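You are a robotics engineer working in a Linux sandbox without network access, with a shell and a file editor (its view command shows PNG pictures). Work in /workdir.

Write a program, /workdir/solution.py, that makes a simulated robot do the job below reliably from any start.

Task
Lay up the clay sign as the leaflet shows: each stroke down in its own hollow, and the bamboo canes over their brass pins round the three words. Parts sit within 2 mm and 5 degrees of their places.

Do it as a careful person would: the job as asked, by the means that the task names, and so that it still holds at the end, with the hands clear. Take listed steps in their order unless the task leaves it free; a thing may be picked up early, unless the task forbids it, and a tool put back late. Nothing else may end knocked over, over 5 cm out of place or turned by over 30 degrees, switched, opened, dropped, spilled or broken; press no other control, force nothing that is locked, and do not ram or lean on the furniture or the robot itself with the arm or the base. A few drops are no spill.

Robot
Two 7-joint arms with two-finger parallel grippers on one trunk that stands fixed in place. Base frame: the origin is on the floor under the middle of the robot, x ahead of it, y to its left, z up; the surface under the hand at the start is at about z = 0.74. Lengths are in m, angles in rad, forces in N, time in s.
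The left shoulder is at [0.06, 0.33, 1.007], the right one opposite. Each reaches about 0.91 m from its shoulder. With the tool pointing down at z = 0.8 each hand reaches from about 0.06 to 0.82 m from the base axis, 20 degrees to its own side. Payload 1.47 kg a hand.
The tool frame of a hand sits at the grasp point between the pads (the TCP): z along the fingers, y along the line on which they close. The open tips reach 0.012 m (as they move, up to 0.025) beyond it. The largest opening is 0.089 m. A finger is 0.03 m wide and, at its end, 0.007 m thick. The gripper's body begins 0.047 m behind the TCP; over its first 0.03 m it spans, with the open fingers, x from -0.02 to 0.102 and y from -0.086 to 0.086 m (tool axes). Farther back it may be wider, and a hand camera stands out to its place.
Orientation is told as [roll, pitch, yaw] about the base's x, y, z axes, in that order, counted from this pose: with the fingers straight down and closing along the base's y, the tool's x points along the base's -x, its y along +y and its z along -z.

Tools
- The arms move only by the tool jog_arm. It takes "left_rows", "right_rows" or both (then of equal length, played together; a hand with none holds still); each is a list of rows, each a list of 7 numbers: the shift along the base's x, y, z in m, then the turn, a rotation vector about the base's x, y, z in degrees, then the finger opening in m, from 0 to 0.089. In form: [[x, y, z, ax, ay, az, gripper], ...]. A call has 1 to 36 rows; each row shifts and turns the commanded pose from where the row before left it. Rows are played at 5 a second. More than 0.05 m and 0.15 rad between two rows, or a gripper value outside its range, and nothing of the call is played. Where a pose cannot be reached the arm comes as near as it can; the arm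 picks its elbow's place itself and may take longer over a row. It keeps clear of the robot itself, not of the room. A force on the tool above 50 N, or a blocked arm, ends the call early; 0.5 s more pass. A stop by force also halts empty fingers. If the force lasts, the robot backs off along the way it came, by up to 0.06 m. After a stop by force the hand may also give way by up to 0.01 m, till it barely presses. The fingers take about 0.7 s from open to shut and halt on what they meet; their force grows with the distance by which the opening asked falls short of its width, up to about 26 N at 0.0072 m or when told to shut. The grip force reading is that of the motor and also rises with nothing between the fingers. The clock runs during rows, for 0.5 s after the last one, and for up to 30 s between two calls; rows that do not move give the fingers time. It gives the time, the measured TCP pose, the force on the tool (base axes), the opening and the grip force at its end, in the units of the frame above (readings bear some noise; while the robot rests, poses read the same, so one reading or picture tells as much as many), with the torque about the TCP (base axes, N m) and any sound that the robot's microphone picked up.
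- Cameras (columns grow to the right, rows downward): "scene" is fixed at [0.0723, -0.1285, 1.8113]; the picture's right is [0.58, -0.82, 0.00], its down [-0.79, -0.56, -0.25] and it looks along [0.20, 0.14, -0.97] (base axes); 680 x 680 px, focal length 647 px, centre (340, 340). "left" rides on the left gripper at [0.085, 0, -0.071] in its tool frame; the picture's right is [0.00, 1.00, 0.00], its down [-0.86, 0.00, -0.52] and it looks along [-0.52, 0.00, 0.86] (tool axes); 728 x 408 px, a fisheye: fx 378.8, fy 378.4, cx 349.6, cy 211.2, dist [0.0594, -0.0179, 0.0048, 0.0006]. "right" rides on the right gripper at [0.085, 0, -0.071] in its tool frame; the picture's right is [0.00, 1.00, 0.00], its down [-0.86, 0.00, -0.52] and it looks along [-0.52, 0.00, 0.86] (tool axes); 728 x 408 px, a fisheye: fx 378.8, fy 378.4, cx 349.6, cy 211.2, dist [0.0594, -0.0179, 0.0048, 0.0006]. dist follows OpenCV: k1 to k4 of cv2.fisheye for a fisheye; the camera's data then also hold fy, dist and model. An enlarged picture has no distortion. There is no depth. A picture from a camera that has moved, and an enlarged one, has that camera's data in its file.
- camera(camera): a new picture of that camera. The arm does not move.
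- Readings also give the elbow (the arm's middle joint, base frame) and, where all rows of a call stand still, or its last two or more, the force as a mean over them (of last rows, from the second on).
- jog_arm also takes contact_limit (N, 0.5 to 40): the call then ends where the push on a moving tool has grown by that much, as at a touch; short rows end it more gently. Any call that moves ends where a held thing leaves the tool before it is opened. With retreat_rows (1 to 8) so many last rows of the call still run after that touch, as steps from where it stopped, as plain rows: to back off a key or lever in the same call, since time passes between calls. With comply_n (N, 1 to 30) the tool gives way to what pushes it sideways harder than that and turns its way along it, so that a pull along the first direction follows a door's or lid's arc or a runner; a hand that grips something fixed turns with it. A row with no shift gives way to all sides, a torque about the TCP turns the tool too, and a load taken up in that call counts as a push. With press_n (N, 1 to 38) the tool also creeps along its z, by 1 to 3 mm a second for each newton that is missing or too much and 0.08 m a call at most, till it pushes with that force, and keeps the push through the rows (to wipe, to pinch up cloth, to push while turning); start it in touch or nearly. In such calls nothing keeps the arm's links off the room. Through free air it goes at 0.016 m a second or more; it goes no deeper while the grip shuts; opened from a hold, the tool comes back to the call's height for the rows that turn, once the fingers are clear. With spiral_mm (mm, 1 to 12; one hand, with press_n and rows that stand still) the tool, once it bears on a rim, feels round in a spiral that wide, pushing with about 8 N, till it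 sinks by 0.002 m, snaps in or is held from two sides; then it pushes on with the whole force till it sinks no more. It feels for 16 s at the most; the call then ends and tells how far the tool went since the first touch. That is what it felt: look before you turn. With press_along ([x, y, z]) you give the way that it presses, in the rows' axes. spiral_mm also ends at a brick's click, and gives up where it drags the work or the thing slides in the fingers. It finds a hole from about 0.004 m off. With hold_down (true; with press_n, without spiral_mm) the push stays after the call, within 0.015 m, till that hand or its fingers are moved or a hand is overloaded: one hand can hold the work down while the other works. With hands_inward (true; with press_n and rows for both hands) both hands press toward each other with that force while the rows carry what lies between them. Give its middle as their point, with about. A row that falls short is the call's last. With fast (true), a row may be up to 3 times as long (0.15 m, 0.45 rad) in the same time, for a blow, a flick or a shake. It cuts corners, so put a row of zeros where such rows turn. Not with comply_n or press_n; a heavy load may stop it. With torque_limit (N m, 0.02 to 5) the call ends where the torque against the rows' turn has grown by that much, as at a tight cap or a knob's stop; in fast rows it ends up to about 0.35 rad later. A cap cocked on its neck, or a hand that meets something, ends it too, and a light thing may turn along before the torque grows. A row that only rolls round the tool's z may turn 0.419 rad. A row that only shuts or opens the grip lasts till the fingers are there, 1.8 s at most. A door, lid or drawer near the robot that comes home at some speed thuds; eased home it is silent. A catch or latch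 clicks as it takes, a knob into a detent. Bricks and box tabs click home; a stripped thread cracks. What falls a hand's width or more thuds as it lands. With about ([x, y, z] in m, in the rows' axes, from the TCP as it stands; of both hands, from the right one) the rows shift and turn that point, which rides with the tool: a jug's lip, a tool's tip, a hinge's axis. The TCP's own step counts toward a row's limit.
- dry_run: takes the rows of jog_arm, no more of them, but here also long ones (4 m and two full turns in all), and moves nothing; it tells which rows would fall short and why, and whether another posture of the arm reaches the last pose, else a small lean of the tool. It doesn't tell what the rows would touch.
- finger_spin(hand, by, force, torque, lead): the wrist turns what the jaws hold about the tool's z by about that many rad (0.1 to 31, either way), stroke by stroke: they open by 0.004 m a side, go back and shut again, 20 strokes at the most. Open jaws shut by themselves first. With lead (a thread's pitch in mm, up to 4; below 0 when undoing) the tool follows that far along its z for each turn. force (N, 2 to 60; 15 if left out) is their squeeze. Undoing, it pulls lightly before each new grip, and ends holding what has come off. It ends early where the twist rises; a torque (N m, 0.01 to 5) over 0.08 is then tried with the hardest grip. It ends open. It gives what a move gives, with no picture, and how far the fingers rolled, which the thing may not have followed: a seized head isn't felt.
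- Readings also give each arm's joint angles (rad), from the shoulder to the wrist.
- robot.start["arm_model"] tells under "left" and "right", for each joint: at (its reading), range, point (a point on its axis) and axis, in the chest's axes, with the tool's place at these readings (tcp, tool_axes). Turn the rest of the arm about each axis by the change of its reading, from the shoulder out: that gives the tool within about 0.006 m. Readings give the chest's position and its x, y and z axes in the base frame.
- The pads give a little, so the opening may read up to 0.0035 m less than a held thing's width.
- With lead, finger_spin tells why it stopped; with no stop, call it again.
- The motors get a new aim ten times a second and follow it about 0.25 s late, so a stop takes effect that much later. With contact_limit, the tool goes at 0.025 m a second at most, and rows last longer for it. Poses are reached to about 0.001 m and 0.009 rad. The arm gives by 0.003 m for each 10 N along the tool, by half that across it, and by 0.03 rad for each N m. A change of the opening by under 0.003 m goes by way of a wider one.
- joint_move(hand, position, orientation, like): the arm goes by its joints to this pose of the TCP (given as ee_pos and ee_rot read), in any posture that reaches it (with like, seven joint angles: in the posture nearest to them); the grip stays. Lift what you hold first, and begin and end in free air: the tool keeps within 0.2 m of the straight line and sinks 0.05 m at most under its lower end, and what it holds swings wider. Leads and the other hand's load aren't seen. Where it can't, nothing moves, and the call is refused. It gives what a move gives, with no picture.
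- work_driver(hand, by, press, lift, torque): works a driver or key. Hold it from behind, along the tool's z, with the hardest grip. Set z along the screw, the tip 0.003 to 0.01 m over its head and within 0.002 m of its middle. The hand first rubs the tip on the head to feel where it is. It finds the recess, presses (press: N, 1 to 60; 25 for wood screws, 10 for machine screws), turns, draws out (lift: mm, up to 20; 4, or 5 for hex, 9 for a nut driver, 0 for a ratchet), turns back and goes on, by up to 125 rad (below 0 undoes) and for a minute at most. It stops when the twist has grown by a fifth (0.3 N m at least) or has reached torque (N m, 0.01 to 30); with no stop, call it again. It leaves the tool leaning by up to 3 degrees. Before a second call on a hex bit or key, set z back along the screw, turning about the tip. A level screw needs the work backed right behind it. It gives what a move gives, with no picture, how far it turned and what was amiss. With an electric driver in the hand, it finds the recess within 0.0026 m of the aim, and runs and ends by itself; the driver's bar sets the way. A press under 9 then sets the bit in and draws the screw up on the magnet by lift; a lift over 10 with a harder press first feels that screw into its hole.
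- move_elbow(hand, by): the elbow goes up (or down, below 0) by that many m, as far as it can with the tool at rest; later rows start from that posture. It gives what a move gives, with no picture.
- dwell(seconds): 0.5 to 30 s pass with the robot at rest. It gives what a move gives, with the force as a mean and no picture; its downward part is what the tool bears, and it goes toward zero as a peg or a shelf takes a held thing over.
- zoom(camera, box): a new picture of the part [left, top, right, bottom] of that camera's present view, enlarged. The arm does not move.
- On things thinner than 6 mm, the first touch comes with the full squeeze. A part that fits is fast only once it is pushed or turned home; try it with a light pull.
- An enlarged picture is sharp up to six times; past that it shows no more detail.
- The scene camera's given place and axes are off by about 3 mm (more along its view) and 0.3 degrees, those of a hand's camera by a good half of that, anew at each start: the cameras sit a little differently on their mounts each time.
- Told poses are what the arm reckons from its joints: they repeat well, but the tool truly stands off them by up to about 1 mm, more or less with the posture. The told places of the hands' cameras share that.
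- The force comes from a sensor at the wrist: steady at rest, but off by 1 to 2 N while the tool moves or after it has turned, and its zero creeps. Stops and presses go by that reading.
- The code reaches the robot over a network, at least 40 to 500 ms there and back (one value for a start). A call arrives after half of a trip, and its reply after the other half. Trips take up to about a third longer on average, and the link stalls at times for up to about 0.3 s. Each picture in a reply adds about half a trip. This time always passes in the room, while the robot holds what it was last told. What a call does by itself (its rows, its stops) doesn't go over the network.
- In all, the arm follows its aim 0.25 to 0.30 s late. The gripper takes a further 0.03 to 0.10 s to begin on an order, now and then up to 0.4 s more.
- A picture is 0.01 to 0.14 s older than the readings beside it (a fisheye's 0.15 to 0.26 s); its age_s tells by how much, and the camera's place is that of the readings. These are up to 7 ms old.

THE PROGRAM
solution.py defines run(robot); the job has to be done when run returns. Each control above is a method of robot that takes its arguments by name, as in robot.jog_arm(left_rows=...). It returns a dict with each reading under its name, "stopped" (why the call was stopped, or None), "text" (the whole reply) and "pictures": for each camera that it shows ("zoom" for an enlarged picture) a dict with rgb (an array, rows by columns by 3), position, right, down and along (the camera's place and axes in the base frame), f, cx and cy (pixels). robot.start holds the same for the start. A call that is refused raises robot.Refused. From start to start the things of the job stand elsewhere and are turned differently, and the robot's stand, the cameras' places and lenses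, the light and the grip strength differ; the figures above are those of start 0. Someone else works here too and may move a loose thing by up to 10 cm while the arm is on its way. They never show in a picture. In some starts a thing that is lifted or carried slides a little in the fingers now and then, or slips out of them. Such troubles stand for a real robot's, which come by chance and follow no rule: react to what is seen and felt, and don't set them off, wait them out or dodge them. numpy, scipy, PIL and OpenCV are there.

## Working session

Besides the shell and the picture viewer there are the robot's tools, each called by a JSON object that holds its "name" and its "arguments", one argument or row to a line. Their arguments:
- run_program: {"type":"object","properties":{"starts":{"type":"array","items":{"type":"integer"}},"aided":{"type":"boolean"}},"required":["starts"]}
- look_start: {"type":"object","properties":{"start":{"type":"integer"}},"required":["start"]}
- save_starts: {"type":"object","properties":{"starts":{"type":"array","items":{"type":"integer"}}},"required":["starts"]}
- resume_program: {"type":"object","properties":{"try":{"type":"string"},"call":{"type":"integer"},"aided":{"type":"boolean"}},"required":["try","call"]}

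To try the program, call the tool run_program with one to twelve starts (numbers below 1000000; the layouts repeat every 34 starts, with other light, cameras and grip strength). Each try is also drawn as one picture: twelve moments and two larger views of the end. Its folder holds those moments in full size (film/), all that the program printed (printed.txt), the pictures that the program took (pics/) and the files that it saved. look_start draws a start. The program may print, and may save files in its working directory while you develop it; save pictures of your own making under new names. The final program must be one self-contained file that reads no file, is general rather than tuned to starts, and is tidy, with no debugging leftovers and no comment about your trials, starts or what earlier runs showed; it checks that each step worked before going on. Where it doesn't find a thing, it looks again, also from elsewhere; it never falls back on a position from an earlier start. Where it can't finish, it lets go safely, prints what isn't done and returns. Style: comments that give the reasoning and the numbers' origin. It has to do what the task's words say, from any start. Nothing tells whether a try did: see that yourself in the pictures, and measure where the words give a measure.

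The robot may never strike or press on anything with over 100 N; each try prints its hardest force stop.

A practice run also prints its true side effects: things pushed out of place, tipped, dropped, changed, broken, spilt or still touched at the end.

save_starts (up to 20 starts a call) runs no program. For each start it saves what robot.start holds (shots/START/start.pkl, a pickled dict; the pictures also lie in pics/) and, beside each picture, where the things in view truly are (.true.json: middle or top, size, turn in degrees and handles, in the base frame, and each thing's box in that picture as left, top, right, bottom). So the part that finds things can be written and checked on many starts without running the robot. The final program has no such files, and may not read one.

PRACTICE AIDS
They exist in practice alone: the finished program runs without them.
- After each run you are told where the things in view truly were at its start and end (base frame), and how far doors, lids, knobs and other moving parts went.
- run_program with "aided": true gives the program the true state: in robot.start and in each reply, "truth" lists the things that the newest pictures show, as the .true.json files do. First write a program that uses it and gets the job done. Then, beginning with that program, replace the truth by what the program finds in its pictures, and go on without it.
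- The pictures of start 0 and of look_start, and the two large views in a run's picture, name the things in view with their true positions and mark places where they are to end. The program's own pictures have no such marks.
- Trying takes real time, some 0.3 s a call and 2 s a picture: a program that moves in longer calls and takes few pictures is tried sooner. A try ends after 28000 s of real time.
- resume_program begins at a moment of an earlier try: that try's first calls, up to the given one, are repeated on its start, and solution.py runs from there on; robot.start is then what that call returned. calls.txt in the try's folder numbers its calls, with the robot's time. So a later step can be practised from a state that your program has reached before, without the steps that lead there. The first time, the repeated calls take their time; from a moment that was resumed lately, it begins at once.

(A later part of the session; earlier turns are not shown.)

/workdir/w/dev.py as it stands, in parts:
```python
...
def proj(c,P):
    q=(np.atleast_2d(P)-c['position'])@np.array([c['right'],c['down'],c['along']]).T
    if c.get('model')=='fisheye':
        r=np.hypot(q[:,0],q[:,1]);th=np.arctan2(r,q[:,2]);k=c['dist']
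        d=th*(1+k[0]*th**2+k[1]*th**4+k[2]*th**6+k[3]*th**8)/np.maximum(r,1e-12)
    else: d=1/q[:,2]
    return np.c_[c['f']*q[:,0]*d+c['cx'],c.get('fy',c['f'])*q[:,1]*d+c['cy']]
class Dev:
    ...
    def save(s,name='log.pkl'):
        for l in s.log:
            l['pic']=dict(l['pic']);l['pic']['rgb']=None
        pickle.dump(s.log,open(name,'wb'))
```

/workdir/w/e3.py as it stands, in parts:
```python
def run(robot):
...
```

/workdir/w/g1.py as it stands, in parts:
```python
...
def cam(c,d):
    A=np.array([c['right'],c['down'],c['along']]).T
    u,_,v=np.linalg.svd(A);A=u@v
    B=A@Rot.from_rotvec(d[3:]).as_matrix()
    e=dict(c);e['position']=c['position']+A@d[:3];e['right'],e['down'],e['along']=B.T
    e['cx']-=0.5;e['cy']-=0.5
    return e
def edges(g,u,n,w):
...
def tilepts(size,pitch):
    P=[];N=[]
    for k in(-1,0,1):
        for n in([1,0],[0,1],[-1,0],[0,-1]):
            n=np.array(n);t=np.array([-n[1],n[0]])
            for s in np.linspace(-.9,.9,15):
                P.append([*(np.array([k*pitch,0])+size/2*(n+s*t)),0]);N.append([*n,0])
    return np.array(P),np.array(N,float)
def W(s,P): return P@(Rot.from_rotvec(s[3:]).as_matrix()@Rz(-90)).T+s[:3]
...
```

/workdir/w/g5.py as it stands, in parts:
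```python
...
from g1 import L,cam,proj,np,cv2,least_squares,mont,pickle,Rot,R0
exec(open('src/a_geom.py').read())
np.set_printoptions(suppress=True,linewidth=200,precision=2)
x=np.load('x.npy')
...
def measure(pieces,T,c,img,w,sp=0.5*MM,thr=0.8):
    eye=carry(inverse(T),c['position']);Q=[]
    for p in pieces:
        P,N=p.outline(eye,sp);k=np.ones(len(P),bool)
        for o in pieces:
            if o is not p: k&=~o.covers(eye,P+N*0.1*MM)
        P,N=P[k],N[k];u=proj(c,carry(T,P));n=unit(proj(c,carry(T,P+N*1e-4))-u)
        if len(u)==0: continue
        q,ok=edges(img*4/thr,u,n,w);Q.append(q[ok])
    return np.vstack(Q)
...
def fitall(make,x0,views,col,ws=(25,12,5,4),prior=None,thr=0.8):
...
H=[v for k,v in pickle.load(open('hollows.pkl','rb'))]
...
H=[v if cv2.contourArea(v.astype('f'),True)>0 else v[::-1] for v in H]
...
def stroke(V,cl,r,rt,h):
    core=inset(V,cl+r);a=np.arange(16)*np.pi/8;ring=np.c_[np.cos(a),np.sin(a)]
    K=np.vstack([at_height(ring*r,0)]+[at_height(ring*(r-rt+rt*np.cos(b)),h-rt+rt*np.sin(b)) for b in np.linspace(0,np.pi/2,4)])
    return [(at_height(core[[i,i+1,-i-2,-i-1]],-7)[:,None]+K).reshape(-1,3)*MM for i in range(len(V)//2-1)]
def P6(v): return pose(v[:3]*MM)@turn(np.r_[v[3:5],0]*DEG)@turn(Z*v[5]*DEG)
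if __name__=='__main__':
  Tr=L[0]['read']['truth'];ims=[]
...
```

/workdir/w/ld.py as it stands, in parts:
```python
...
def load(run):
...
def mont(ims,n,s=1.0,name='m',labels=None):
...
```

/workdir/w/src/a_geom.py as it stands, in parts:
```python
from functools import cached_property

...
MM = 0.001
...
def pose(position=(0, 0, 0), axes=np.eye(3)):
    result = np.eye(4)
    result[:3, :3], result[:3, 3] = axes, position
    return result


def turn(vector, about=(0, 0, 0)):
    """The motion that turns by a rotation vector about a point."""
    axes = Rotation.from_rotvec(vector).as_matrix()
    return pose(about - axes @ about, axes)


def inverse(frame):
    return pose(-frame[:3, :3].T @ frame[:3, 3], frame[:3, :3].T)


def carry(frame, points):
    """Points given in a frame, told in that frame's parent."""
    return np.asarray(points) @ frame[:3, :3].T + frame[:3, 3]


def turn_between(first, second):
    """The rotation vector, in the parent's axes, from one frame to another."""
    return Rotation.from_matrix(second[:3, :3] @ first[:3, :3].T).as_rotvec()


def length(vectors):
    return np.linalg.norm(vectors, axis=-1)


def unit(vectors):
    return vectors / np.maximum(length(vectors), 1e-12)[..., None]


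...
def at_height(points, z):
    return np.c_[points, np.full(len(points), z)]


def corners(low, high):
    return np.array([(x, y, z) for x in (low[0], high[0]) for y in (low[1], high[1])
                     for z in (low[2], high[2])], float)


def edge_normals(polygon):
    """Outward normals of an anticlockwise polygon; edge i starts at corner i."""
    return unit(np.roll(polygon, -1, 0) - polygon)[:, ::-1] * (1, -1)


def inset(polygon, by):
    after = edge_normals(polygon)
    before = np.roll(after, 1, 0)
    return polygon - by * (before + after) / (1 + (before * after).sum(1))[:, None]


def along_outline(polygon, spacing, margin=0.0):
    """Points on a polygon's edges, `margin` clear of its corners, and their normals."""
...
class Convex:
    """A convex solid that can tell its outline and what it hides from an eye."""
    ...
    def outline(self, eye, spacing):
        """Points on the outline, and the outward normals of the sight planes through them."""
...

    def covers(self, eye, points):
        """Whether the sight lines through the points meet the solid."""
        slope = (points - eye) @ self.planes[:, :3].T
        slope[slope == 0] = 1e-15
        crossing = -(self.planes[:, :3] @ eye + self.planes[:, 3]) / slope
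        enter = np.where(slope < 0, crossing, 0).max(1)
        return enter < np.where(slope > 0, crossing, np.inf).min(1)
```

View /workdir/w/m.png

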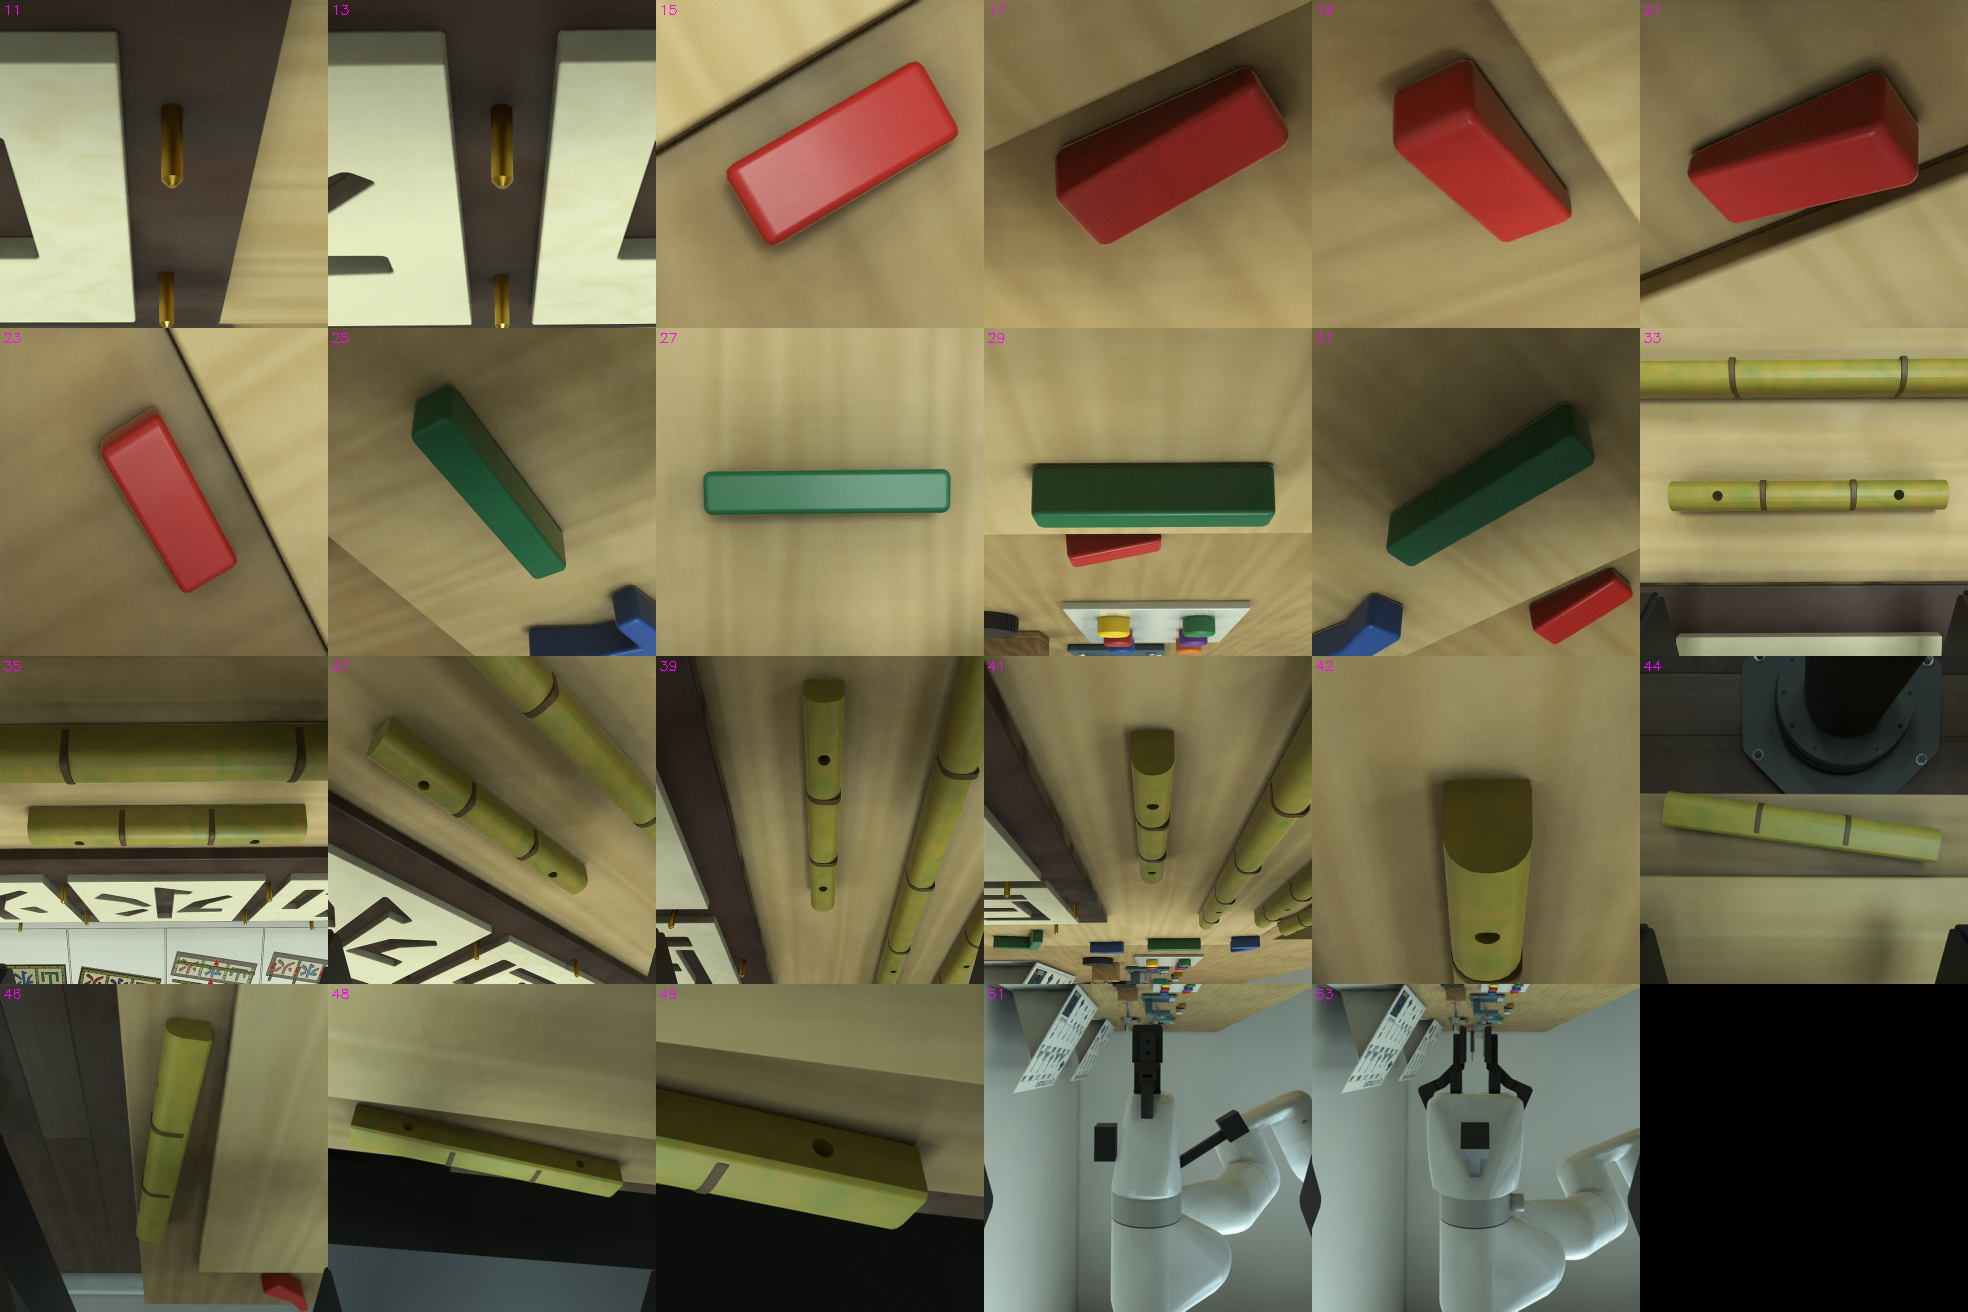

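```bash
cd /workdir/w && cat > g6.py <<'E'
from g5 import *
import g1
from ld import load
from g1 import tilepts,W,Rz
L2=load('007_start24')
Zs=[l['pic'] for l in L2 if l['tag']=='tile1' and 'dist' not in l['pic']]
y=np.r_[np.zeros(6),0.525,0.21,0.759,0,0,0]
P,N=tilepts(.112,.126);P=P[:60];N=N[:60]
for w in(30,15,6,4):
    obs=[]
    for c in Zs:
        e=cam(c,y[:6]);u=proj(e,W(y[6:12],P));t=proj(e,W(y[6:12],P+1e-4*np.cross([0,0,1],N)))-u;o=proj(e,W(y[6:12],P+1e-4*N))-u
        n=np.c_[t[:,1],-t[:,0]];n/=np.linalg.norm(n,axis=1)[:,None];n*=np.sign((n*o).sum(1))[:,None]
        q,ok=edges(c['rgb'].mean(2),u,n,w);obs.append((c,q,n,ok))
    s=least_squares(lambda x:np.concatenate([((proj(cam(c,x[:6]),W(x[6:12],P))-q)*n).sum(1)[ok] for c,q,n,ok in obs]),y,loss='cauchy',f_scale=w/5,x_scale=1e-3);y=s.x
np.save('y.npy',y)
def stroke2(V,cl,r,rt,rb,h):
    core=inset(V,cl+r);a=np.arange(24)*np.pi/12;ring=np.c_[np.cos(a),np.sin(a)]
    B=np.linspace(0,np.pi/2,5)
    K=np.vstack([at_height(ring*(r-rb+rb*np.cos(b)),rb-rb*np.sin(b)) for b in B]+[at_height(ring*(r-rt+rt*np.cos(b)),h-rt+rt*np.sin(b)) for b in B])
    return [(at_height(core[[i,i+1,-i-2,-i-1]],-7)[:,None]+K).reshape(-1,3)*MM for i in range(len(V)//2-1)]
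def cane(l,w,h,c,rz):
    b=np.linspace(0,np.pi,25);S=np.vstack([np.c_[w/2*np.cos(b),h-rz+rz*np.sin(b)],[[-w/2,c],[-w/2+c,0],[w/2-c,0],[w/2,c]]])
    return [np.vstack([np.c_[np.full(len(S),s*l/2),S-[0,7]] for s in(-1,1)])*MM]
if __name__=='__main__':
  print(y*1000,np.median(abs(s.fun)))
  Vw=lambda ids:[cam(L2[i]['pic'],y[:6]) for i in ids]
  def D(v,i): return pose(v[3*i:3*i+3]*MM)
  V=H[2]-(H[2].min(0)+H[2].max(0))/2
  r,e,im=fitall(lambda v,i:(stroke2(V,*v[6:11]),D(v[11:],i)@P6(v)),[383,553,753,0,0,90,0.6,1.8,1.5,1.5,14]+[0]*12,Vw([25,27,29,31]),'green',prior=np.r_[[0]*11,[3]*12],thr=0.4);print('green',r,e)
  V=H[9]-(H[9].min(0)+H[9].max(0))/2;d=V[1]-V[0];print(V)
  best=None
  for yaw in(0,180):
    F=turn(X*np.pi/2)@turn(-Z*np.arctan2(d[1],d[0]))
    r,e,im2=fitall(lambda v,i:(stroke2(V,*v[6:11]),D(v[11:],i)@P6(v)@F),[399,625,745,0,0,yaw,0.6,1.8,1.5,1.5,14]+[0]*15,Vw([15,17,19,21,23]),'red',ws=(50,25,12,5,4),prior=np.r_[[0]*6,[.1]*5,[3]*15]);print('red',r,e)
  r,e,im3=fitall(lambda v,i:(cane(*v[6:11]),D(v[11:],min(i,4))@P6(v)),[410,210,753,0,0,90,112,12,14,0.6,6]+[0]*15,Vw([33,35,37,39,41,42]),'cane',ws=(12,8,5,4),prior=np.r_[[0]*11,[3]*15],thr=0.4);print('cane',r,e)
  # pins & tile thickness
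  out=[]
  for i,k in((11,-.189),(13,-.063)):
    c=Vw([i])[0];g=(np.arange(400)-199.5)*0.05*MM;A,B=np.meshgrid(g,-g)
    u=proj(c,W(y[6:],np.c_[A.ravel()+k,0*A.ravel()-.036,B.ravel()])).reshape(400,400,2).astype('f');o=cv2.remap(c['rgb'],u,None,1);o=np.clip(o*1.8,0,255).astype('u1');o[::20,::4]=255;o[::4,::20]=255;out.append(o)
  u=proj(c,W(y[6:],np.c_[A.ravel()+k,0*A.ravel()-.056,B.ravel()])).reshape(400,400,2).astype('f');o=cv2.remap(c['rgb'],u,None,1);o[::20,::4]=255;o[::4,::20]=255;out.append(o)
  c=Vw([33])[0];T=D(r[11:],0)@P6(r)
  A,B=np.meshgrid((np.arange(1200)-599.5)*.1*MM,(np.arange(200)-99.5)*.1*MM)
  o=cv2.remap(c['rgb'],proj(c,carry(T,np.c_[A.ravel(),B.ravel(),0*A.ravel()+.0068])).reshape(200,1200,2).astype('f'),None,1)
  n,lab,st,ce=cv2.connectedComponentsWithStats((o[45:155,:,1]<135).astype('u1'));print((ce-[599.5,54.5])/10,st)
  mont(out+[cv2.resize(im3[5],(400,400))],4)
E
python3 g6.py
```

```text
[ -4.33   3.04  -1.52   3.32  14.57 -19.05 528.37 210.62 759.18  -5.7    3.01  27.04] 0.33655226554624257
green [383.69 553.8  754.19  -0.58  -0.9   91.53   0.82   1.97   1.4    1.75  13.91  -0.19  -0.03   0.98  -0.08   0.16  -0.29   0.65  -1.34   0.09   0.19  -1.18  -0.02] 0.3070349033683897
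[[-10.58 -17.37]
 [ 15.93   8.13]
 [  5.05  17.37]
 [-15.93 -12.8 ]]
red [399.58 626.22 745.32   1.58  -0.15   1.85   0.48   2.52   1.39   1.78  13.77   0.21  -0.54  -0.43   0.26  -0.85   0.05  -0.14   0.18   0.68  -1.53  -0.02   0.95  -0.11   1.13  -0.61] 0.4748338154521434
red [404.62 625.47 774.14   2.06 -11.51 181.7    5.19   1.83   1.35   1.02  10.14  -6.67   2.37  10.53 -21.03 -23.04  -0.23  16.2  -10.42  -0.     3.53  26.87   0.31  -0.01  -0.02  22.76] 0.47413682703396276
cane [410.54 209.79 754.06  -0.85  -0.28  91.42 112.15  11.99  13.99   0.84   5.85  -0.05  -0.09  -0.56  -0.37  -1.17  -0.02   0.01   0.04  -0.02   0.17   0.17   0.62   0.02  -1.67   0.96] 0.3604949086120257
[[  1.69   0.57]
 [ -3.95  -1.35]
 [ 10.62  -3.48]
 [ 53.55  -3.45]
 [-49.    -2.75]
 [-47.45  -2.75]
 [-42.99  -2.73]
 [-55.83  -2.47]
 [-36.56  -0.13]
 [ 35.75  -0.12]
 [-53.05   4.5 ]
 [-52.03   4.49]
 [-46.25   4.45]
 [-41.8    4.45]
 [-40.45   4.45]
 [-32.24   4.44]
 [-26.8    4.4 ]
 [ 34.35   4.55]
 [ 46.85   4.55]
 [ 52.85   4.55]
 [  5.95   4.75]
 [ 38.15   4.75]
 [ 44.65   4.75]] [[    0     0  1200   110 90833]
 [   43     0  1112   110 38389]
 [  705    19     2     2     3]
 [ 1134    20     3     1     3]
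 [  109    27     2     1     2]
 [  124    27     3     1     3]
 [  169    26     2     3     5]
 [   41    28     2     4     5]
 [  214    32    41    43  1352]
 [  936    33    42    42  1373]
 [   69    99     1     2     2]
 [   78    99     3     2     5]
 [  137    99     1     1     1]
 [  180    99     4     1     4]
 [  195    99     1     1     1]
 [  276    98     4     3     9]
 [  331    98     2     2     4]
 [  943   100     1     1     1]
 [ 1068   100     1     1     1]
 [ 1128   100     1     1     1]
 [  659   102     1     1     1]
 [  981   102     1     1     1]
 [ 1046   102     1     1     1]]
```

View /workdir/w/m.png

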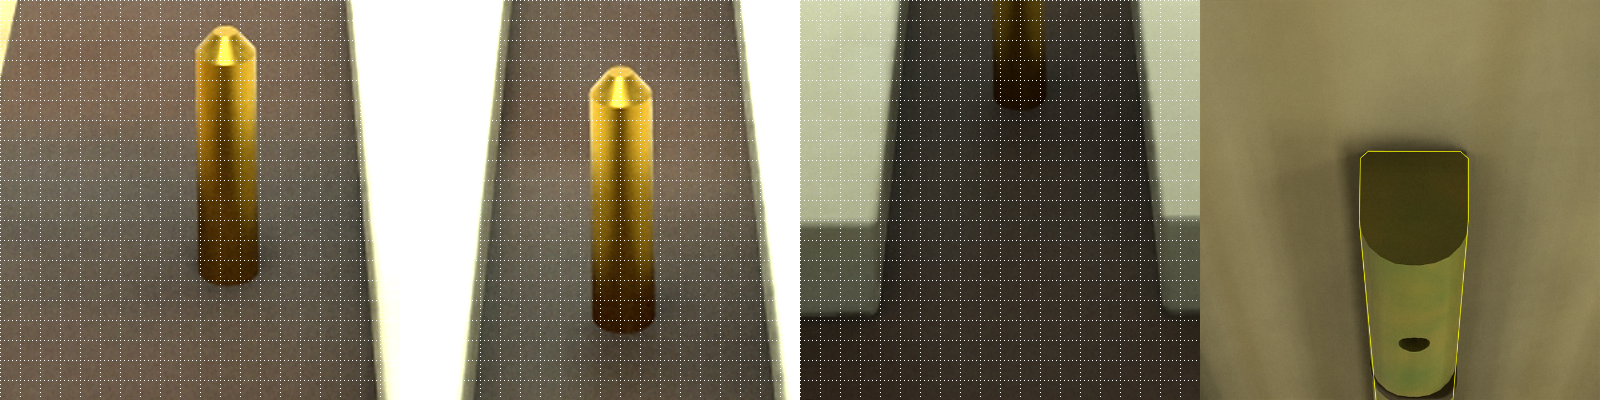

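```bash
cd /workdir/w && python3 - <<'E'
from g5 import *
for n,V in zip(names,H): print(n,[tuple(map(float,v)) for v in np.round(V,2)])
E
cat > src/c_view.py <<'E'

# ---------------------------------------------------------------------------
# Pictures
# ---------------------------------------------------------------------------

def colour_score(rgb, colour):
    """Above zero where a pixel, balanced so that the wood is grey, has the colour.

    Ratios of the channels are used because they hold in shadow too. Each limit
    lies halfway between the backgrounds and the palest sheen of the colour.
    """
    red, green, blue = np.moveaxis(np.log(rgb + 4), -1, 0)
    warm, cool = red - green, blue - green
    if colour == "red":
        return warm - 0.28
    if colour == "green":
        return np.minimum(-warm - 0.22, 0.42 - cool)
    if colour == "blue":
        return cool - 0.45
    if colour == "bamboo":
        return np.minimum(-cool - 1.3 * warm - 0.17, warm + 0.25)
    return np.log(70) - green  # the black fingers


# Channel weights that are near zero on the backgrounds and, being linear, have
# their steepest slope exactly on a blurred edge.
CONTRAST = {"red": (1, -1, 0), "green": (-1, 1, 0), "blue": (0, -1, 1),
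            "bamboo": (-0.5, 1.5, -1), "black": (0, -1, 0)}


class View:
    """A picture with its camera; `mount` is the camera's true offset in its own axes."""

    def __init__(self, picture, mount=(0, 0, 0), wood=(1, 1, 1)):
        told = np.array([picture[axis] for axis in ("right", "down", "along")]).T
        self.pose = pose(picture["position"], Rotation.from_matrix(told).as_matrix()) @ pose(mount)
        self.rgb = picture["rgb"] / np.float32(wood)
        self.size = np.array(self.rgb.shape[1::-1])
        self.focal = np.array([picture["f"], picture.get("fy", picture["f"])])
        self.centre = np.array([picture["cx"], picture["cy"]]) - 0.5  # to array indices
        self.bend = picture.get("dist") if picture.get("model") == "fisheye" else None
        self.screens = []  # (pose, solid) of the fingers in front of this camera

    @property
    def eye(self):
        return self.pose[:3, 3]

    def project(self, points):
        local = carry(inverse(self.pose), points)
        if self.bend is None:
            scale = 1 / np.maximum(local[..., 2], 1e-6)
        else:
            radius = np.maximum(length(local[..., :2]), 1e-9)
            slant = np.arctan2(radius, local[..., 2])
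            scale = slant * np.polyval([*self.bend[::-1], 1], slant ** 2) / radius
        return local[..., :2] * scale[..., None] * self.focal + self.centre

    def holds(self, pixels):
        return ((pixels >= 1) & (pixels <= self.size - 2)).all(-1)

    def shows(self, points):
        """Whether the points are in the picture and not behind a finger."""
        seen = self.holds(self.project(points))
        for frame, solid in self.screens:
            back = inverse(frame)
            seen &= solid.entry(carry(back, self.eye), carry(back, points)) > 1
        return seen

    def sample(self, pixels):
        return cv2.remap(self.rgb, pixels.astype(np.float32), None, cv2.INTER_LINEAR)

    def profiles(self, points, normals, reach):
        """Colours along the normals to `reach` either way, but 5 pixels at least.

        Returns the offsets in metres, the colours, and which lie in the picture.
        """
        pixels = self.project(points)
        slope = (self.project(points + 0.1 * MM * normals) - pixels) / (0.1 * MM)
        offsets = np.maximum(reach, 5 / length(slope))[:, None] * np.linspace(-1, 1, 41)
        grid = pixels[:, None] + offsets[..., None] * slope[:, None]
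        return offsets, self.sample(grid), self.holds(grid)


def peak_offset(offsets, values, near, span):
    """The offset of each row's highest value within `span` samples of `near`."""
    rows, columns = np.arange(len(values)), np.arange(values.shape[1])
    best = np.where(abs(columns - near[:, None]) <= span, values, -np.inf).argmax(1)
    best = np.clip(best, 1, values.shape[1] - 2)
    before, top, after = (values[rows, best + shift] for shift in (-1, 0, 1))
    between = 0.5 * (after - before) / np.maximum(2 * top - before - after, 1e-6)
    return offsets[rows, best] + np.clip(between, -1, 1) * (offsets[:, 1] - offsets[:, 0])


def falling(values):
    return -gaussian_filter1d(values, 1.2, axis=1, order=1, mode="nearest")


def outline_gaps(shape, frame, view, reach):
    """A shape's outline points and normals, and how far out the picture has each.

    The gap is NaN where no edge is within reach.
    """
    eye = carry(inverse(frame), view.eye)
    points, normals = shape.outline(eye)
    points, normals = carry(frame, points), normals @ frame[:3, :3].T
    seen = view.shows(points)
    points, normals = points[seen], normals[seen]
    if not seen.any():
        return points, normals, np.zeros(0)
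    offsets, rgb, valid = view.profiles(points, normals, reach)
    inside = gaussian_filter1d(colour_score(rgb, shape.colour), 1, axis=1) > 0
    leaves = inside[:, :-1] & ~inside[:, 1:] & valid[:, :-1] & np.roll(valid, -2, 1)[:, :-1]
    nearest = np.where(leaves, abs(offsets[:, :-1]), np.inf).argmin(1)
    gaps = peak_offset(offsets, falling(rgb @ CONTRAST[shape.colour]), nearest, 3)
    return points, normals, np.where(leaves.any(1), gaps, np.nan)


def ring_gaps(shape, frame, view, reach):
    """The same for the middles of a cane's dark rings, which fix it lengthwise."""
    points, outward = carry(frame, shape.rings[0]), shape.rings[1] @ frame[:3, :3].T
    sight = unit(points - view.eye)
    seen = view.shows(points) & ((sight * outward).sum(1) < -0.35)
    points = points[seen]
    normals = unit(np.cross(np.cross(outward[seen], frame[:3, 0]), sight[seen]))
    if not seen.any():
        return points, normals, np.zeros(0)
    offsets, rgb, valid = view.profiles(points, normals, max(reach, 1 * MM) + 1.5 * MM)
    tint = rgb @ CONTRAST[shape.colour]
    plain = np.minimum(tint[:, :3].mean(1), tint[:, -3:].mean(1))[:, None]
    dark = np.clip(0.65 * plain - tint, 0, 0.25 * abs(plain))
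    good = valid.all(1) & (dark.max(1) > 0.1 * abs(plain[:, 0]))
    gaps = (dark * offsets).sum(1) / np.maximum(dark.sum(1), 1e-9)
    return points[good], normals[good], gaps[good]


def part_gaps(shape, frame, view, reach):
    found = outline_gaps(shape, frame, view, reach)
    if shape.rings is None:
        return found
    return [np.concatenate(both) for both in zip(found, ring_gaps(shape, frame, view, reach))]


def rim_gaps(rims, frame, view, reach):
    """The same for the rims of the sign's white tiles and of their hollows."""
    points, outward = carry(frame, rims[0]), rims[1] @ frame[:3, :3].T
    seen = view.shows(points)
    points, outward = points[seen], outward[seen]
    normals = unit(np.cross(np.cross(outward, frame[:3, 2]), points - view.eye))
    normals *= np.sign((normals * outward).sum(1))[:, None]
    if not seen.any():
        return points, normals, np.zeros(0)
    offsets, rgb, valid = view.profiles(points, normals, reach)
    grey = rgb.mean(2)
    drop = falling(grey)
    # Where a rim's wall shows there are two steps down; the rim is the first.
    strong = (drop > 0.5 * drop.max(1, keepdims=True)) & (drop >= np.roll(drop, -1, 1))
    first = strong.argmax(1)
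    rows = np.arange(len(first))
    white, beyond = rgb[rows, np.maximum(first - 6, 0)], rgb[rows, np.minimum(first + 6, 40)]
    good = (first > 1) & (first < 39) & (beyond.mean(1) < 0.88 * white.mean(1))
    free = valid.all(1)
    for colour in COLOURS:  # a part in front of the rim says nothing about it
        free &= (colour_score(white, colour) < 0) & (colour_score(beyond, colour) < 0)
    gaps = np.where(good, peak_offset(offsets, drop, first, 1), np.nan)
    return points[free], normals[free], gaps[free]


class Fit:
    """A pose brought to agree with the edges in some views.

    gaps_of(frame, view, reach) measures the edges. The search narrows from
    `reach` to half a millimetre. `spread` (m, rad) is how far the pose may be
    from `prior`, and `slack` how far the earlier cameras may be off the last.
    """

    def __init__(self, gaps_of, frame, views, reach, spread=(0.02, 0.3), slack=0.0, prior=None):
        prior = frame if prior is None else prior
        shifts = np.zeros((len(views), 3))
        weights = np.r_[np.broadcast_to(spread[0], 3), np.broadcast_to(spread[1], 3),
                        [slack + 1e-6] * (shifts.size - 3), [1e-6] * 3] ** -2.0
        reaches = [reach]
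        while reaches[-1] > 0.5 * MM:
            reaches.append(max(0.65 * reaches[-1], 0.5 * MM))
        for reach in [reach] + reaches + reaches[-1:]:
            rows, gaps, grain = [], [], []
            for index, view in enumerate(views):
                shifted = pose(shifts[index]) @ frame
                points, normals, gap = gaps_of(shifted, view, reach)
                row = np.zeros((len(gap), len(weights)))
                row[:, :6] = np.c_[normals, np.cross(points - shifted[:3, 3], normals)]
                row[:, 6 + 3 * index:9 + 3 * index] = normals
                rows.append(row)
                gaps.append(gap)
                # An edge is good to a third of a pixel, and the models to 0.03 mm.
                grain.append(0.03 * MM + 0.3 * length(points - view.eye) / view.focal[0])
            rows, gaps, grain = np.vstack(rows), np.concatenate(gaps), np.concatenate(grain)
            off = np.r_[frame[:3, 3] - prior[:3, 3], turn_between(prior, frame), shifts.ravel()]
            step = self.solve(rows, gaps, grain, (reach - 0.5 * MM) / 3, weights, off)
            frame = pose(step[:3]) @ turn(step[3:6], frame[:3, 3]) @ frame
            shifts += step[6:].reshape(-1, 3)
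        misses = np.nan_to_num(abs(gaps - rows @ step) / grain, nan=np.inf)
        self.pose = frame
        self.count = len(gaps)
        self.agreement = np.mean(misses < 3) if self.count >= 12 else 0.0
        self.misfit = np.mean(np.minimum(misses, 6) ** 2) if self.count >= 12 else 36.0

    @staticmethod
    def solve(rows, gaps, grain, tolerance, weights, off):
        """One robust least-squares step. Some eight neighbouring points err alike."""
        found = np.isfinite(gaps)
        rows, gaps, grain = rows[found], gaps[found], grain[found]
        step = np.zeros(len(weights))
        for widen in (6, 3, 1.5, 1):
            miss = (gaps - rows @ step) / (widen * (2 * grain + tolerance))
            trust = 1 / (8 * (grain + tolerance / 4) ** 2 * (1 + miss ** 2) ** 2)
            step = np.linalg.solve(rows.T * trust @ rows + np.diag(weights),
                                   rows.T @ (trust * gaps) - weights * off)
        return step


def fit_part(shape, frame, views, reach, **options):
    return Fit(partial(part_gaps, shape), frame, views, reach, **options)


def fit_sign(frame, views, reach, **options):
    return Fit(partial(rim_gaps, RIMS), frame, views, reach, **options)

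E
python3 - <<'E'
s=open('src/a_geom.py').read()
s=s.replace("from functools import cached_property","from functools import partial")
s=s.replace('''    def covers(self, eye, points):
        """Whether the sight lines through the points meet the solid."""''','''    def entry(self, eye, points):
        """Where each sight line enters the solid: 0 at the eye, 1 at its point, inf never."""''')
s=s.replace("return enter < np.where(slope > 0, crossing, np.inf).min(1)","return np.where(enter < np.where(slope > 0, crossing, np.inf).min(1), enter, np.inf)")
open('src/a_geom.py','w').write(s)
s=open('g5.py').read().replace("~o.covers(eye,P+N*0.1*MM)","np.isinf(o.entry(eye,P+N*0.1*MM))");open('g5.py','w').write(s)
E
```

```text
short straight green [(28.89, 13.55), (28.87, -37.69), (41.17, -37.69), (41.2, 13.48)]
angled green [(-38.65, 13.65), (-39.16, -37.25), (24.68, -36.72), (24.67, -25.44), (-26.86, -24.95), (-27.35, 13.67)]
long straight green [(-6.13, 41.65), (-6.13, -21.71), (6.18, -21.75), (6.16, 41.65)]
curved blue [(9.79, 0.49), (19.97, -17.94), (39.55, -32.75), (47.68, -19.88), (28.31, -10.03), (15.68, 4.56)]
angled blue [(-41.41, 9.92), (-24.67, 9.6), (-28.96, -3.99), (-43.61, -22.28), (-39.29, -26.66), (-19.02, -10.04), (-7.15, 22.57), (-41.8, 20.17)]
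short blue [(16.97, 9.01), (40.35, 25.11), (30.76, 35.79), (12.26, 14.22)]
hooked blue [(-4.51, 43.64), (-5.05, -28.87), (-14.5, -28.47), (-16.64, -35.3), (7.24, -45.54), (6.71, 43.64)]
curved red [(5.76, -7.46), (16.02, -27.12), (37.47, -42.79), (45.52, -29.83), (23.94, -18.9), (11.65, -3.64)]
drop red [(-37.86, 17.9), (-33.82, -0.64), (-19.68, 5.53), (-30.6, 21.11)]
short red [(20.33, 2.25), (46.84, 27.76), (35.96, 37.0), (14.99, 6.83)]
long curved red [(-7.49, 43.77), (-8.04, 8.3), (-18.44, -14.46), (-41.31, -36.03), (-37.53, -40.77), (-9.52, -21.65), (4.07, 5.47), (5.64, 43.4)]
```

```bash
cd /workdir/w && cat > src/b_model.py <<'E'

# ---------------------------------------------------------------------------
# The kit. Its sizes were measured in enlarged hand-camera pictures, scaled by
# the arm's own travel. The sign's frame has its origin in the middle, on the
# floor of the hollows, with x along the words and y up the characters.
# ---------------------------------------------------------------------------

SIGN_HALF = np.array([203, 77]) * MM
SIGN_BASE = 8 * MM     # thickness of the dark plate under the tiles
TILE_HALF = 56 * MM
TILE_PITCH = 126 * MM
TILE_TOP = 5 * MM      # also the depth of the hollows
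PIN_TOP = 11.5 * MM
PIN_RADIUS = 1.5 * MM  # in holes of radius 2.1 mm
PART_HEIGHT = 14 * MM
STROKE_PLAY = 0.7 * MM  # between a stroke and its hollow, on each side
STROKE_CORNER, STROKE_EDGE = 2.1 * MM, 1.5 * MM  # radii of upright and of level edges
CANE_RADIUS = 6 * MM   # a cane is 12 mm wide, flat below and half round above
COLOURS = ("green", "blue", "red", "bamboo")

# Corners of each hollow in mm from its tile's middle: anticlockwise, down one
# flank and back up the other. The order within a word leaves the fingers room.
HOLLOWS = {
    "angled green": [(-38.65, 13.65), (-39.16, -37.25), (24.68, -36.72), (24.67, -25.44),
                     (-26.86, -24.95), (-27.35, 13.67)],
    "long green": [(-6.13, 41.65), (-6.13, -21.71), (6.18, -21.75), (6.16, 41.65)],
    "short green": [(28.89, 13.55), (28.87, -37.69), (41.17, -37.69), (41.2, 13.48)],
    "angled blue": [(-41.41, 9.92), (-24.67, 9.6), (-28.96, -3.99), (-43.61, -22.28),
                    (-39.29, -26.66), (-19.02, -10.04), (-7.15, 22.57), (-41.8, 20.17)],
    "hooked blue": [(-4.51, 43.64), (-5.05, -28.87), (-14.5, -28.47), (-16.64, -35.3),
                    (7.24, -45.54), (6.71, 43.64)],
    "curved blue": [(9.79, 0.49), (19.97, -17.94), (39.55, -32.75), (47.68, -19.88),
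                    (28.31, -10.03), (15.68, 4.56)],
    "short blue": [(16.97, 9.01), (40.35, 25.11), (30.76, 35.79), (12.26, 14.22)],
    "long red": [(-7.49, 43.77), (-8.04, 8.3), (-18.44, -14.46), (-41.31, -36.03),
                 (-37.53, -40.77), (-9.52, -21.65), (4.07, 5.47), (5.64, 43.4)],
    "curved red": [(5.76, -7.46), (16.02, -27.12), (37.47, -42.79), (45.52, -29.83),
                   (23.94, -18.9), (11.65, -3.64)],
    "short red": [(20.33, 2.25), (46.84, 27.76), (35.96, 37.0), (14.99, 6.83)],
    "drop red": [(-37.86, 17.9), (-33.82, -0.64), (-19.68, 5.53), (-30.6, 21.11)],
}


def rectangle(half, middle=(0, 0)):
    return np.array([(-1, -1), (1, -1), (1, 1), (-1, 1)]) * half + middle


def hollow_outline(name):
    tile = COLOURS.index(name.split()[-1]) - 1
    return np.array(HOLLOWS[name]) * MM + (tile * TILE_PITCH, 0)


def sign_rims():
    tiles = [rectangle(TILE_HALF, (tile * TILE_PITCH, 0)) for tile in (-1, 0, 1)]
    found = [along_outline(outline, 4 * MM, margin=2 * MM)
             for outline in tiles + [hollow_outline(name) for name in HOLLOWS]]
    points, normals = (np.vstack(part) for part in zip(*found))
    return at_height(points, TILE_TOP), at_height(normals, 0)


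class Shape:
    """A solid made of convex pieces."""

    rings = None

    def __init__(self, name, colour, pieces):
        self.name, self.colour = name, colour
        self.pieces = [Convex(piece) for piece in pieces]
        self.points = np.vstack([piece.points for piece in self.pieces])
        self.radius = length(self.points).max()
        self.spacing = np.clip(length(np.ptp(self.points, axis=0)) / 60, 0.4 * MM, 1.2 * MM)

    def outline(self, eye):
        found = []
        for piece in self.pieces:
            points, normals = piece.outline(eye, self.spacing)
            for other in self.pieces:
                if other is not piece:
                    free = np.isinf(other.entry(eye, points + 0.1 * MM * normals))
                    points, normals = points[free], normals[free]
            found.append((points, normals))
        return [np.vstack(part) for part in zip(*found)]


class Stroke(Shape):
    """A clay stroke. Its frame is at its centre of mass and, in place, parallel to the sign's.

    skin: points on its surface; rests: its directions that can point down when
    it lies; widths: directions in which fingers can close across its flanks;
    chord: from end to end; twins: turns that leave it looking the same;
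    homes: its place on the sign; entry: height of its foot when it starts to go in.
    """

    def __init__(self, name):
        outline = inset(hollow_outline(name), STROKE_PLAY)
        moments = cv2.moments(np.float32(outline / MM))
        middle = np.array([moments["m10"], moments["m01"]]) / moments["m00"] * MM
        core = at_height(inset(outline - middle, STROKE_CORNER), 0)
        round_about = np.array([(np.cos(a), np.sin(a)) for a in np.arange(16) * np.pi / 8])
        bead = np.vstack([
            at_height(round_about * (STROKE_CORNER - STROKE_EDGE * (1 - np.cos(a))),
                      side * (PART_HEIGHT / 2 - STROKE_EDGE * (1 - np.sin(a))))
            for a in np.linspace(0, np.pi / 2, 5) for side in (-1, 1)])
        limbs = [core[[i, i + 1, -i - 2, -i - 1]] for i in range(len(core) // 2 - 1)]
        super().__init__(name + " stroke", name.split()[-1],
                         [(limb[:, None] + bead).reshape(-1, 3) for limb in limbs])
        rim, _ = along_outline(outline - middle, 1.2 * MM, margin=1.2 * MM)
        self.skin = np.vstack([at_height(rim, z * MM) for z in np.linspace(-7, 7, 8)])
        spine = (core + core[::-1])[:len(core) // 2] / 2
        self.chord = unit(spine[-1] - spine[0])
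        self.widths = [np.cross(Z, unit(limb)) for limb in np.diff(spine, axis=0)]
        hull = outline[ConvexHull(outline).vertices]
        broad = length(np.roll(hull, -1, 0) - hull) > 0.5 * self.radius
        self.rests = [-Z, Z, *at_height(edge_normals(hull)[broad], 0)]
        self.twins = [pose()]
        if len(limbs) == 1:  # mirror symmetric, and alike above and below
            self.twins.append(turn(np.pi * self.chord))
            if abs(length(core[0] - core[3]) - length(core[1] - core[2])) < 0.5 * MM:
                self.twins += [turn(np.pi * Z) @ twin for twin in self.twins]
        self.homes = [pose((*middle, PART_HEIGHT / 2))]
        self.entry = TILE_TOP


class Cane(Shape):
    """A bamboo cane along x, with the same attributes as a stroke, and rings."""

    def __init__(self, name, half, rings, homes):
        arc = np.array([(np.cos(a), np.sin(a)) for a in np.linspace(0, np.pi, 25)])
        axis = np.array([0, PART_HEIGHT / 2 - CANE_RADIUS])
        foot = np.array([(-6, -6.2), (-5.2, -7), (5.2, -7), (6, -6.2)]) * MM  # chamfered
        section = np.vstack([CANE_RADIUS * arc + axis, foot])

        def at_stations(points, stations):
            return np.vstack([np.c_[np.full(len(points), x), points] for x in stations])

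        super().__init__(name, "bamboo", [at_stations(section, (-half, half))])
        skin = np.vstack([section[:25:4], foot, np.array([(-6, -1.5), (-6, -4), (6, -1.5), (6, -4),
                                                          (-2, -7), (2, -7)]) * MM])
        self.skin = at_stations(skin, np.linspace(-half, half, int(half / (1.5 * MM))))
        # The rings stand 0.5 mm proud; seen aslant, their middles are half as high.
        self.rings = (at_stations((CANE_RADIUS + 0.25 * MM) * arc + axis, rings),
                      at_stations(arc, 0 * rings))
        self.chord, self.widths, self.rests = X, [Y], [-Z, Y]
        self.twins = [pose(), turn(np.pi * Z)]
        self.homes = [pose((x, y, PART_HEIGHT / 2)) @ turn(yaw * Z) for x, y, yaw in homes]
        self.entry = PIN_TOP


RIMS = sign_rims()
STROKES = [Stroke(name) for name in HOLLOWS]
SHORT_CANE = Cane("short cane", 56 * MM, np.array([-18, 18]) * MM,
                  [(x * TILE_PITCH, 0, np.pi / 2) for x in (-1.5, -0.5, 0.5, 1.5)])
LONG_CANE = Cane("long cane", 195 * MM, np.arange(-2.5, 3) * 65 * MM,
                 [(0, y * TILE_PITCH, 0) for y in (0.5, -0.5)])
SHAPES = STROKES + [SHORT_CANE, LONG_CANE]  # in the leaflet's order
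PINS = np.array([(x * TILE_PITCH, y * 36 * MM) for x in (-1.5, -0.5, 0.5, 1.5) for y in (-1, 1)]
                + [(x * TILE_PITCH, y * TILE_PITCH) for x in (-1, 1) for y in (-0.5, 0.5)])

E
cat > core.py <<'E'
import glob
for f in sorted(glob.glob('/workdir/w/src/*.py')): exec(compile(open(f).read(),f,'exec'))
np.set_printoptions(suppress=True,linewidth=200,precision=2)
from ld import load,mont
def show(T): return np.r_[T[:3,3]*1000,Rotation.from_matrix(T[:3,:3]).as_euler('xyz',degrees=True)]
E
cat > g7.py <<'E'
from core import *
import time
from scipy.optimize import least_squares
for run,c in(('004_start15',(0.475,0.11)),('007_start24',(0.525,0.21))):
    L=load(run);S=pose((*c,0.754))@turn(-Z*np.pi/2);obs=[]
    for i,l in enumerate(L):
        if l['tag'][:4] in('tile','sign','near') or l['tag']=='pin' and 'dist' in l['pic']:
            v=View(l['pic']);t=time.time();f=fit_sign(S,[v],5*MM,spread=(0.01,0.02))
            if i<4 or 'dist' in l['pic'] or run[2]=='7': print(i,l['tag'],'dist' in l['pic'],show(f.pose),f.count,round(f.agreement,2),round(f.misfit,2),round(time.time()-t,2))
            if 'dist' in l['pic']: obs.append((v.pose,inverse(v.pose)@f.pose))
    C=corners((-.1,-.05,0),(.1,.05,0))
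    M=lambda x:pose(x[:3]*MM)@turn(x[3:6]*MM)
    r=least_squares(lambda x:np.concatenate([(carry(A@M(x)@B,C)-carry(S@M(x[6:]),C)).ravel()/MM for A,B in obs]),np.zeros(12))
    print(r.x,r.fun.reshape(len(obs),-1,3).mean(1).round(2).tolist());np.save(run+'.npy',r.x)
E
python3 g7.py
```

```text
0 sign True [473.58 111.38 752.64  -0.03  -0.08 -89.9 ] 62 0.03 34.84 0.04
1 tile-1 False [475. 110. 754.   0.   0. -90.] 61 0.0 36.0 0.02
2 tile0 False [475. 110. 754.   0.   0. -90.] 110 0.0 36.0 0.02
3 tile1 False [475.   109.73 753.78  -0.    -0.01 -90.  ] 95 0.01 35.62 0.02
4 sign True [471.95 110.   754.84  -0.01   0.02 -89.94] 76 0.17 29.87 0.04
8 sign True [475. 110. 754.   0.   0. -90.] 31 0.0 36.0 0.03
12 sign True [475. 110. 754.   0.   0. -90.] 14 0.0 36.0 0.03
16 sign True [475.   110.01 754.01   0.     0.   -90.  ] 19 0.05 34.11 0.03
20 near-1 True [472.49 108.54 754.42  -0.07   0.06 -90.05] 118 0.12 31.75 0.03
22 near0 True [472.76 109.71 755.1   -0.01  -0.03 -90.05] 93 0.12 31.77 0.03
24 near1 True [473.04 110.   753.36  -0.01  -0.03 -89.92] 5 0.0 36.0 0.03
[ 0.95  2.62 -3.61 -0.39 -3.58  2.31 -0.23 -0.34  4.26  0.34 -1.66 -3.03] [[-0.62, 1.26, -1.14], [-0.38, -0.01, 0.44], [0.45, 0.24, 0.22], [0.11, 0.16, 0.23], [-0.13, -0.42, 0.22], [0.27, -1.27, -0.26], [0.2, -0.14, 0.81], [0.09, 0.18, -0.52]]
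0 tile1 True [518.77 202.33 734.71   0.29  -0.27 -89.72] 145 0.2 28.19 0.03
1 tile1 False [524.96 210.8  746.83   0.1   -0.14 -89.6 ] 39 0.49 18.37 0.02
2 tile1 True [528.   213.06 751.16  -2.05  -1.2  -91.51] 101 0.51 17.43 0.03
3 tile1 False [523.29 210.87 743.85  -0.69   0.8  -90.11] 52 0.21 28.09 0.02
4 tile1 True [524.59 208.9  756.26   0.01  -0.04 -89.87] 47 0.45 20.35 0.02
5 tile1 False [524.93 209.17 746.37   0.18  -0.32 -89.74] 43 0.35 21.73 0.02
6 tile1 True [524.25 208.02 749.68   1.    -1.24 -89.09] 177 0.5 18.09 0.03
7 tile1 False [527.68 206.9  747.67  -0.22  -0.73 -89.38] 48 0.5 17.77 0.02
8 tile1 True [523.34 208.53 751.81   0.02  -0.06 -89.84] 90 0.62 14.08 0.02
9 tile1 False [524.89 208.75 747.4   -0.1   -0.11 -89.57] 60 0.27 25.51 0.02
10 pin True [528.28 211.33 751.55  -0.17   0.06 -90.07] 29 0.34 23.62 0.03
12 pin True [531.75 210.89 750.28  -0.37   0.14 -89.76] 62 0.37 22.46 0.05
[  2.83  -6.74  -7.18 -41.02 -17.7   17.64   1.31  -3.86  -1.46  20.16   9.31 -21.85] [[-2.62, -7.27, -9.36], [-0.2, 3.26, 4.64], [0.84, -1.2, 5.35], [0.92, -0.57, 0.61], [0.39, 0.73, 1.08], [-2.73, 2.77, -1.44], [3.41, 2.27, -0.87]]
```

```bash
cd /workdir/w && python3 - <<'E'
s=open('src/b_model.py').read()
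s=s.replace('''    tiles = [rectangle(TILE_HALF, (tile * TILE_PITCH, 0)) for tile in (-1, 0, 1)]
    found = [along_outline(outline, 4 * MM, margin=2 * MM)
             for outline in tiles + [hollow_outline(name) for name in HOLLOWS]]''','''    """Points on the upper edges of the tiles, with normals that point off the white."""
    tiles = [rectangle(TILE_HALF, (tile * TILE_PITCH, 0)) for tile in (-1, 0, 1)]
    found = [along_outline(outline, 4 * MM, margin=2 * MM)
             for outline in tiles + [hollow_outline(name)[::-1] for name in HOLLOWS]]''')
open('src/b_model.py','w').write(s)
E
sed -i "s/v=View(l\['pic'\])/v=View(l['pic'],wood=(1.05,1,0.68))/" g7.py; python3 g7.py
```

```text
0 sign True [472.32 108.36 753.12   0.01  -0.04 -89.98] 813 1.0 1.18 0.06
1 tile-1 False [472.67 108.6  753.24  -0.12  -0.05 -90.02] 304 1.0 0.13 0.03
2 tile0 False [472.69 108.55 752.94  -0.13  -0.13 -90.04] 374 1.0 0.54 0.03
3 tile1 False [472.77 108.5  753.31  -0.07  -0.11 -90.03] 296 1.0 0.13 0.03
4 sign True [472.03 108.37 754.3    0.01  -0.04 -90.03] 790 1.0 0.83 0.06
8 sign True [474.72 106.74 752.95   0.17  -0.14 -90.05] 658 0.97 2.06 0.05
12 sign True [477.   107.98 753.07  -0.26  -0.32 -90.06] 683 1.0 0.84 0.05
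16 sign True [477.52 111.01 753.41  -0.2   -0.34 -90.01] 809 1.0 0.94 0.05
20 near-1 True [472.45 108.62 754.45  -0.16  -0.08 -90.06] 576 1.0 0.71 0.05
22 near0 True [472.31 108.56 754.12  -0.01   0.01 -90.06] 738 0.99 0.78 0.06
24 near1 True [472.36 108.44 753.89  -0.04   0.06 -90.04] 530 0.99 0.81 0.04
[ 1.71  2.33  0.68 -1.06 -2.   -0.79  0.26 -0.11 -0.14 -0.08 -2.76 -0.57] [[0.03, -0.2, 0.0], [-0.23, -0.12, -0.01], [0.1, -0.16, -0.18], [-0.17, -0.07, -0.03], [0.02, 0.12, 0.25], [0.11, 0.21, 0.01], [0.02, 0.17, -0.04], [0.13, 0.04, -0.01]]
0 tile1 True [523.23 211.84 751.28  -0.01   0.05 -89.77] 711 1.0 0.94 0.05
1 tile1 False [523.32 212.   751.45  -0.15   0.01 -89.78] 311 1.0 0.41 0.03
2 tile1 True [525.08 211.57 751.    -0.09  -0.18 -89.8 ] 715 1.0 0.91 0.05
3 tile1 False [525.07 211.72 751.23  -0.05  -0.2  -89.83] 305 1.0 0.5 0.03
4 tile1 True [523.58 209.61 751.09   0.26  -0.05 -89.83] 321 0.99 1.47 0.03
5 tile1 False [523.64 209.7  751.47  -0.01  -0.14 -89.78] 286 1.0 0.36 0.03
6 tile1 True [525.8  208.47 751.17  -0.05  -0.07 -89.82] 605 1.0 0.63 0.05
7 tile1 False [525.68 208.23 751.33   0.13  -0.09 -89.77] 304 0.97 0.76 0.03
8 tile1 True [523.37 208.51 751.48  -0.08  -0.06 -89.82] 324 1.0 1.17 0.03
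9 tile1 False [523.25 208.72 751.61  -0.1   -0.18 -89.78] 313 1.0 0.34 0.03
10 pin True [526.01 211.11 751.68  -0.02  -0.18 -89.91] 471 0.98 1.33 0.04
12 pin True [526.   211.32 751.24  -0.12  -0.25 -89.91] 735 0.99 1.23 0.05
[-0.99  1.93 -1.54 -0.41 -2.44  3.96 -0.1  -0.39 -0.65  0.21 -0.92 -1.26] [[-0.05, 0.3, -0.08], [0.0, -0.03, -0.01], [-0.03, 0.18, 0.04], [0.18, -0.05, 0.15], [-0.07, -0.02, -0.14], [-0.22, -0.3, 0.03], [0.18, -0.08, 0.0]]
```

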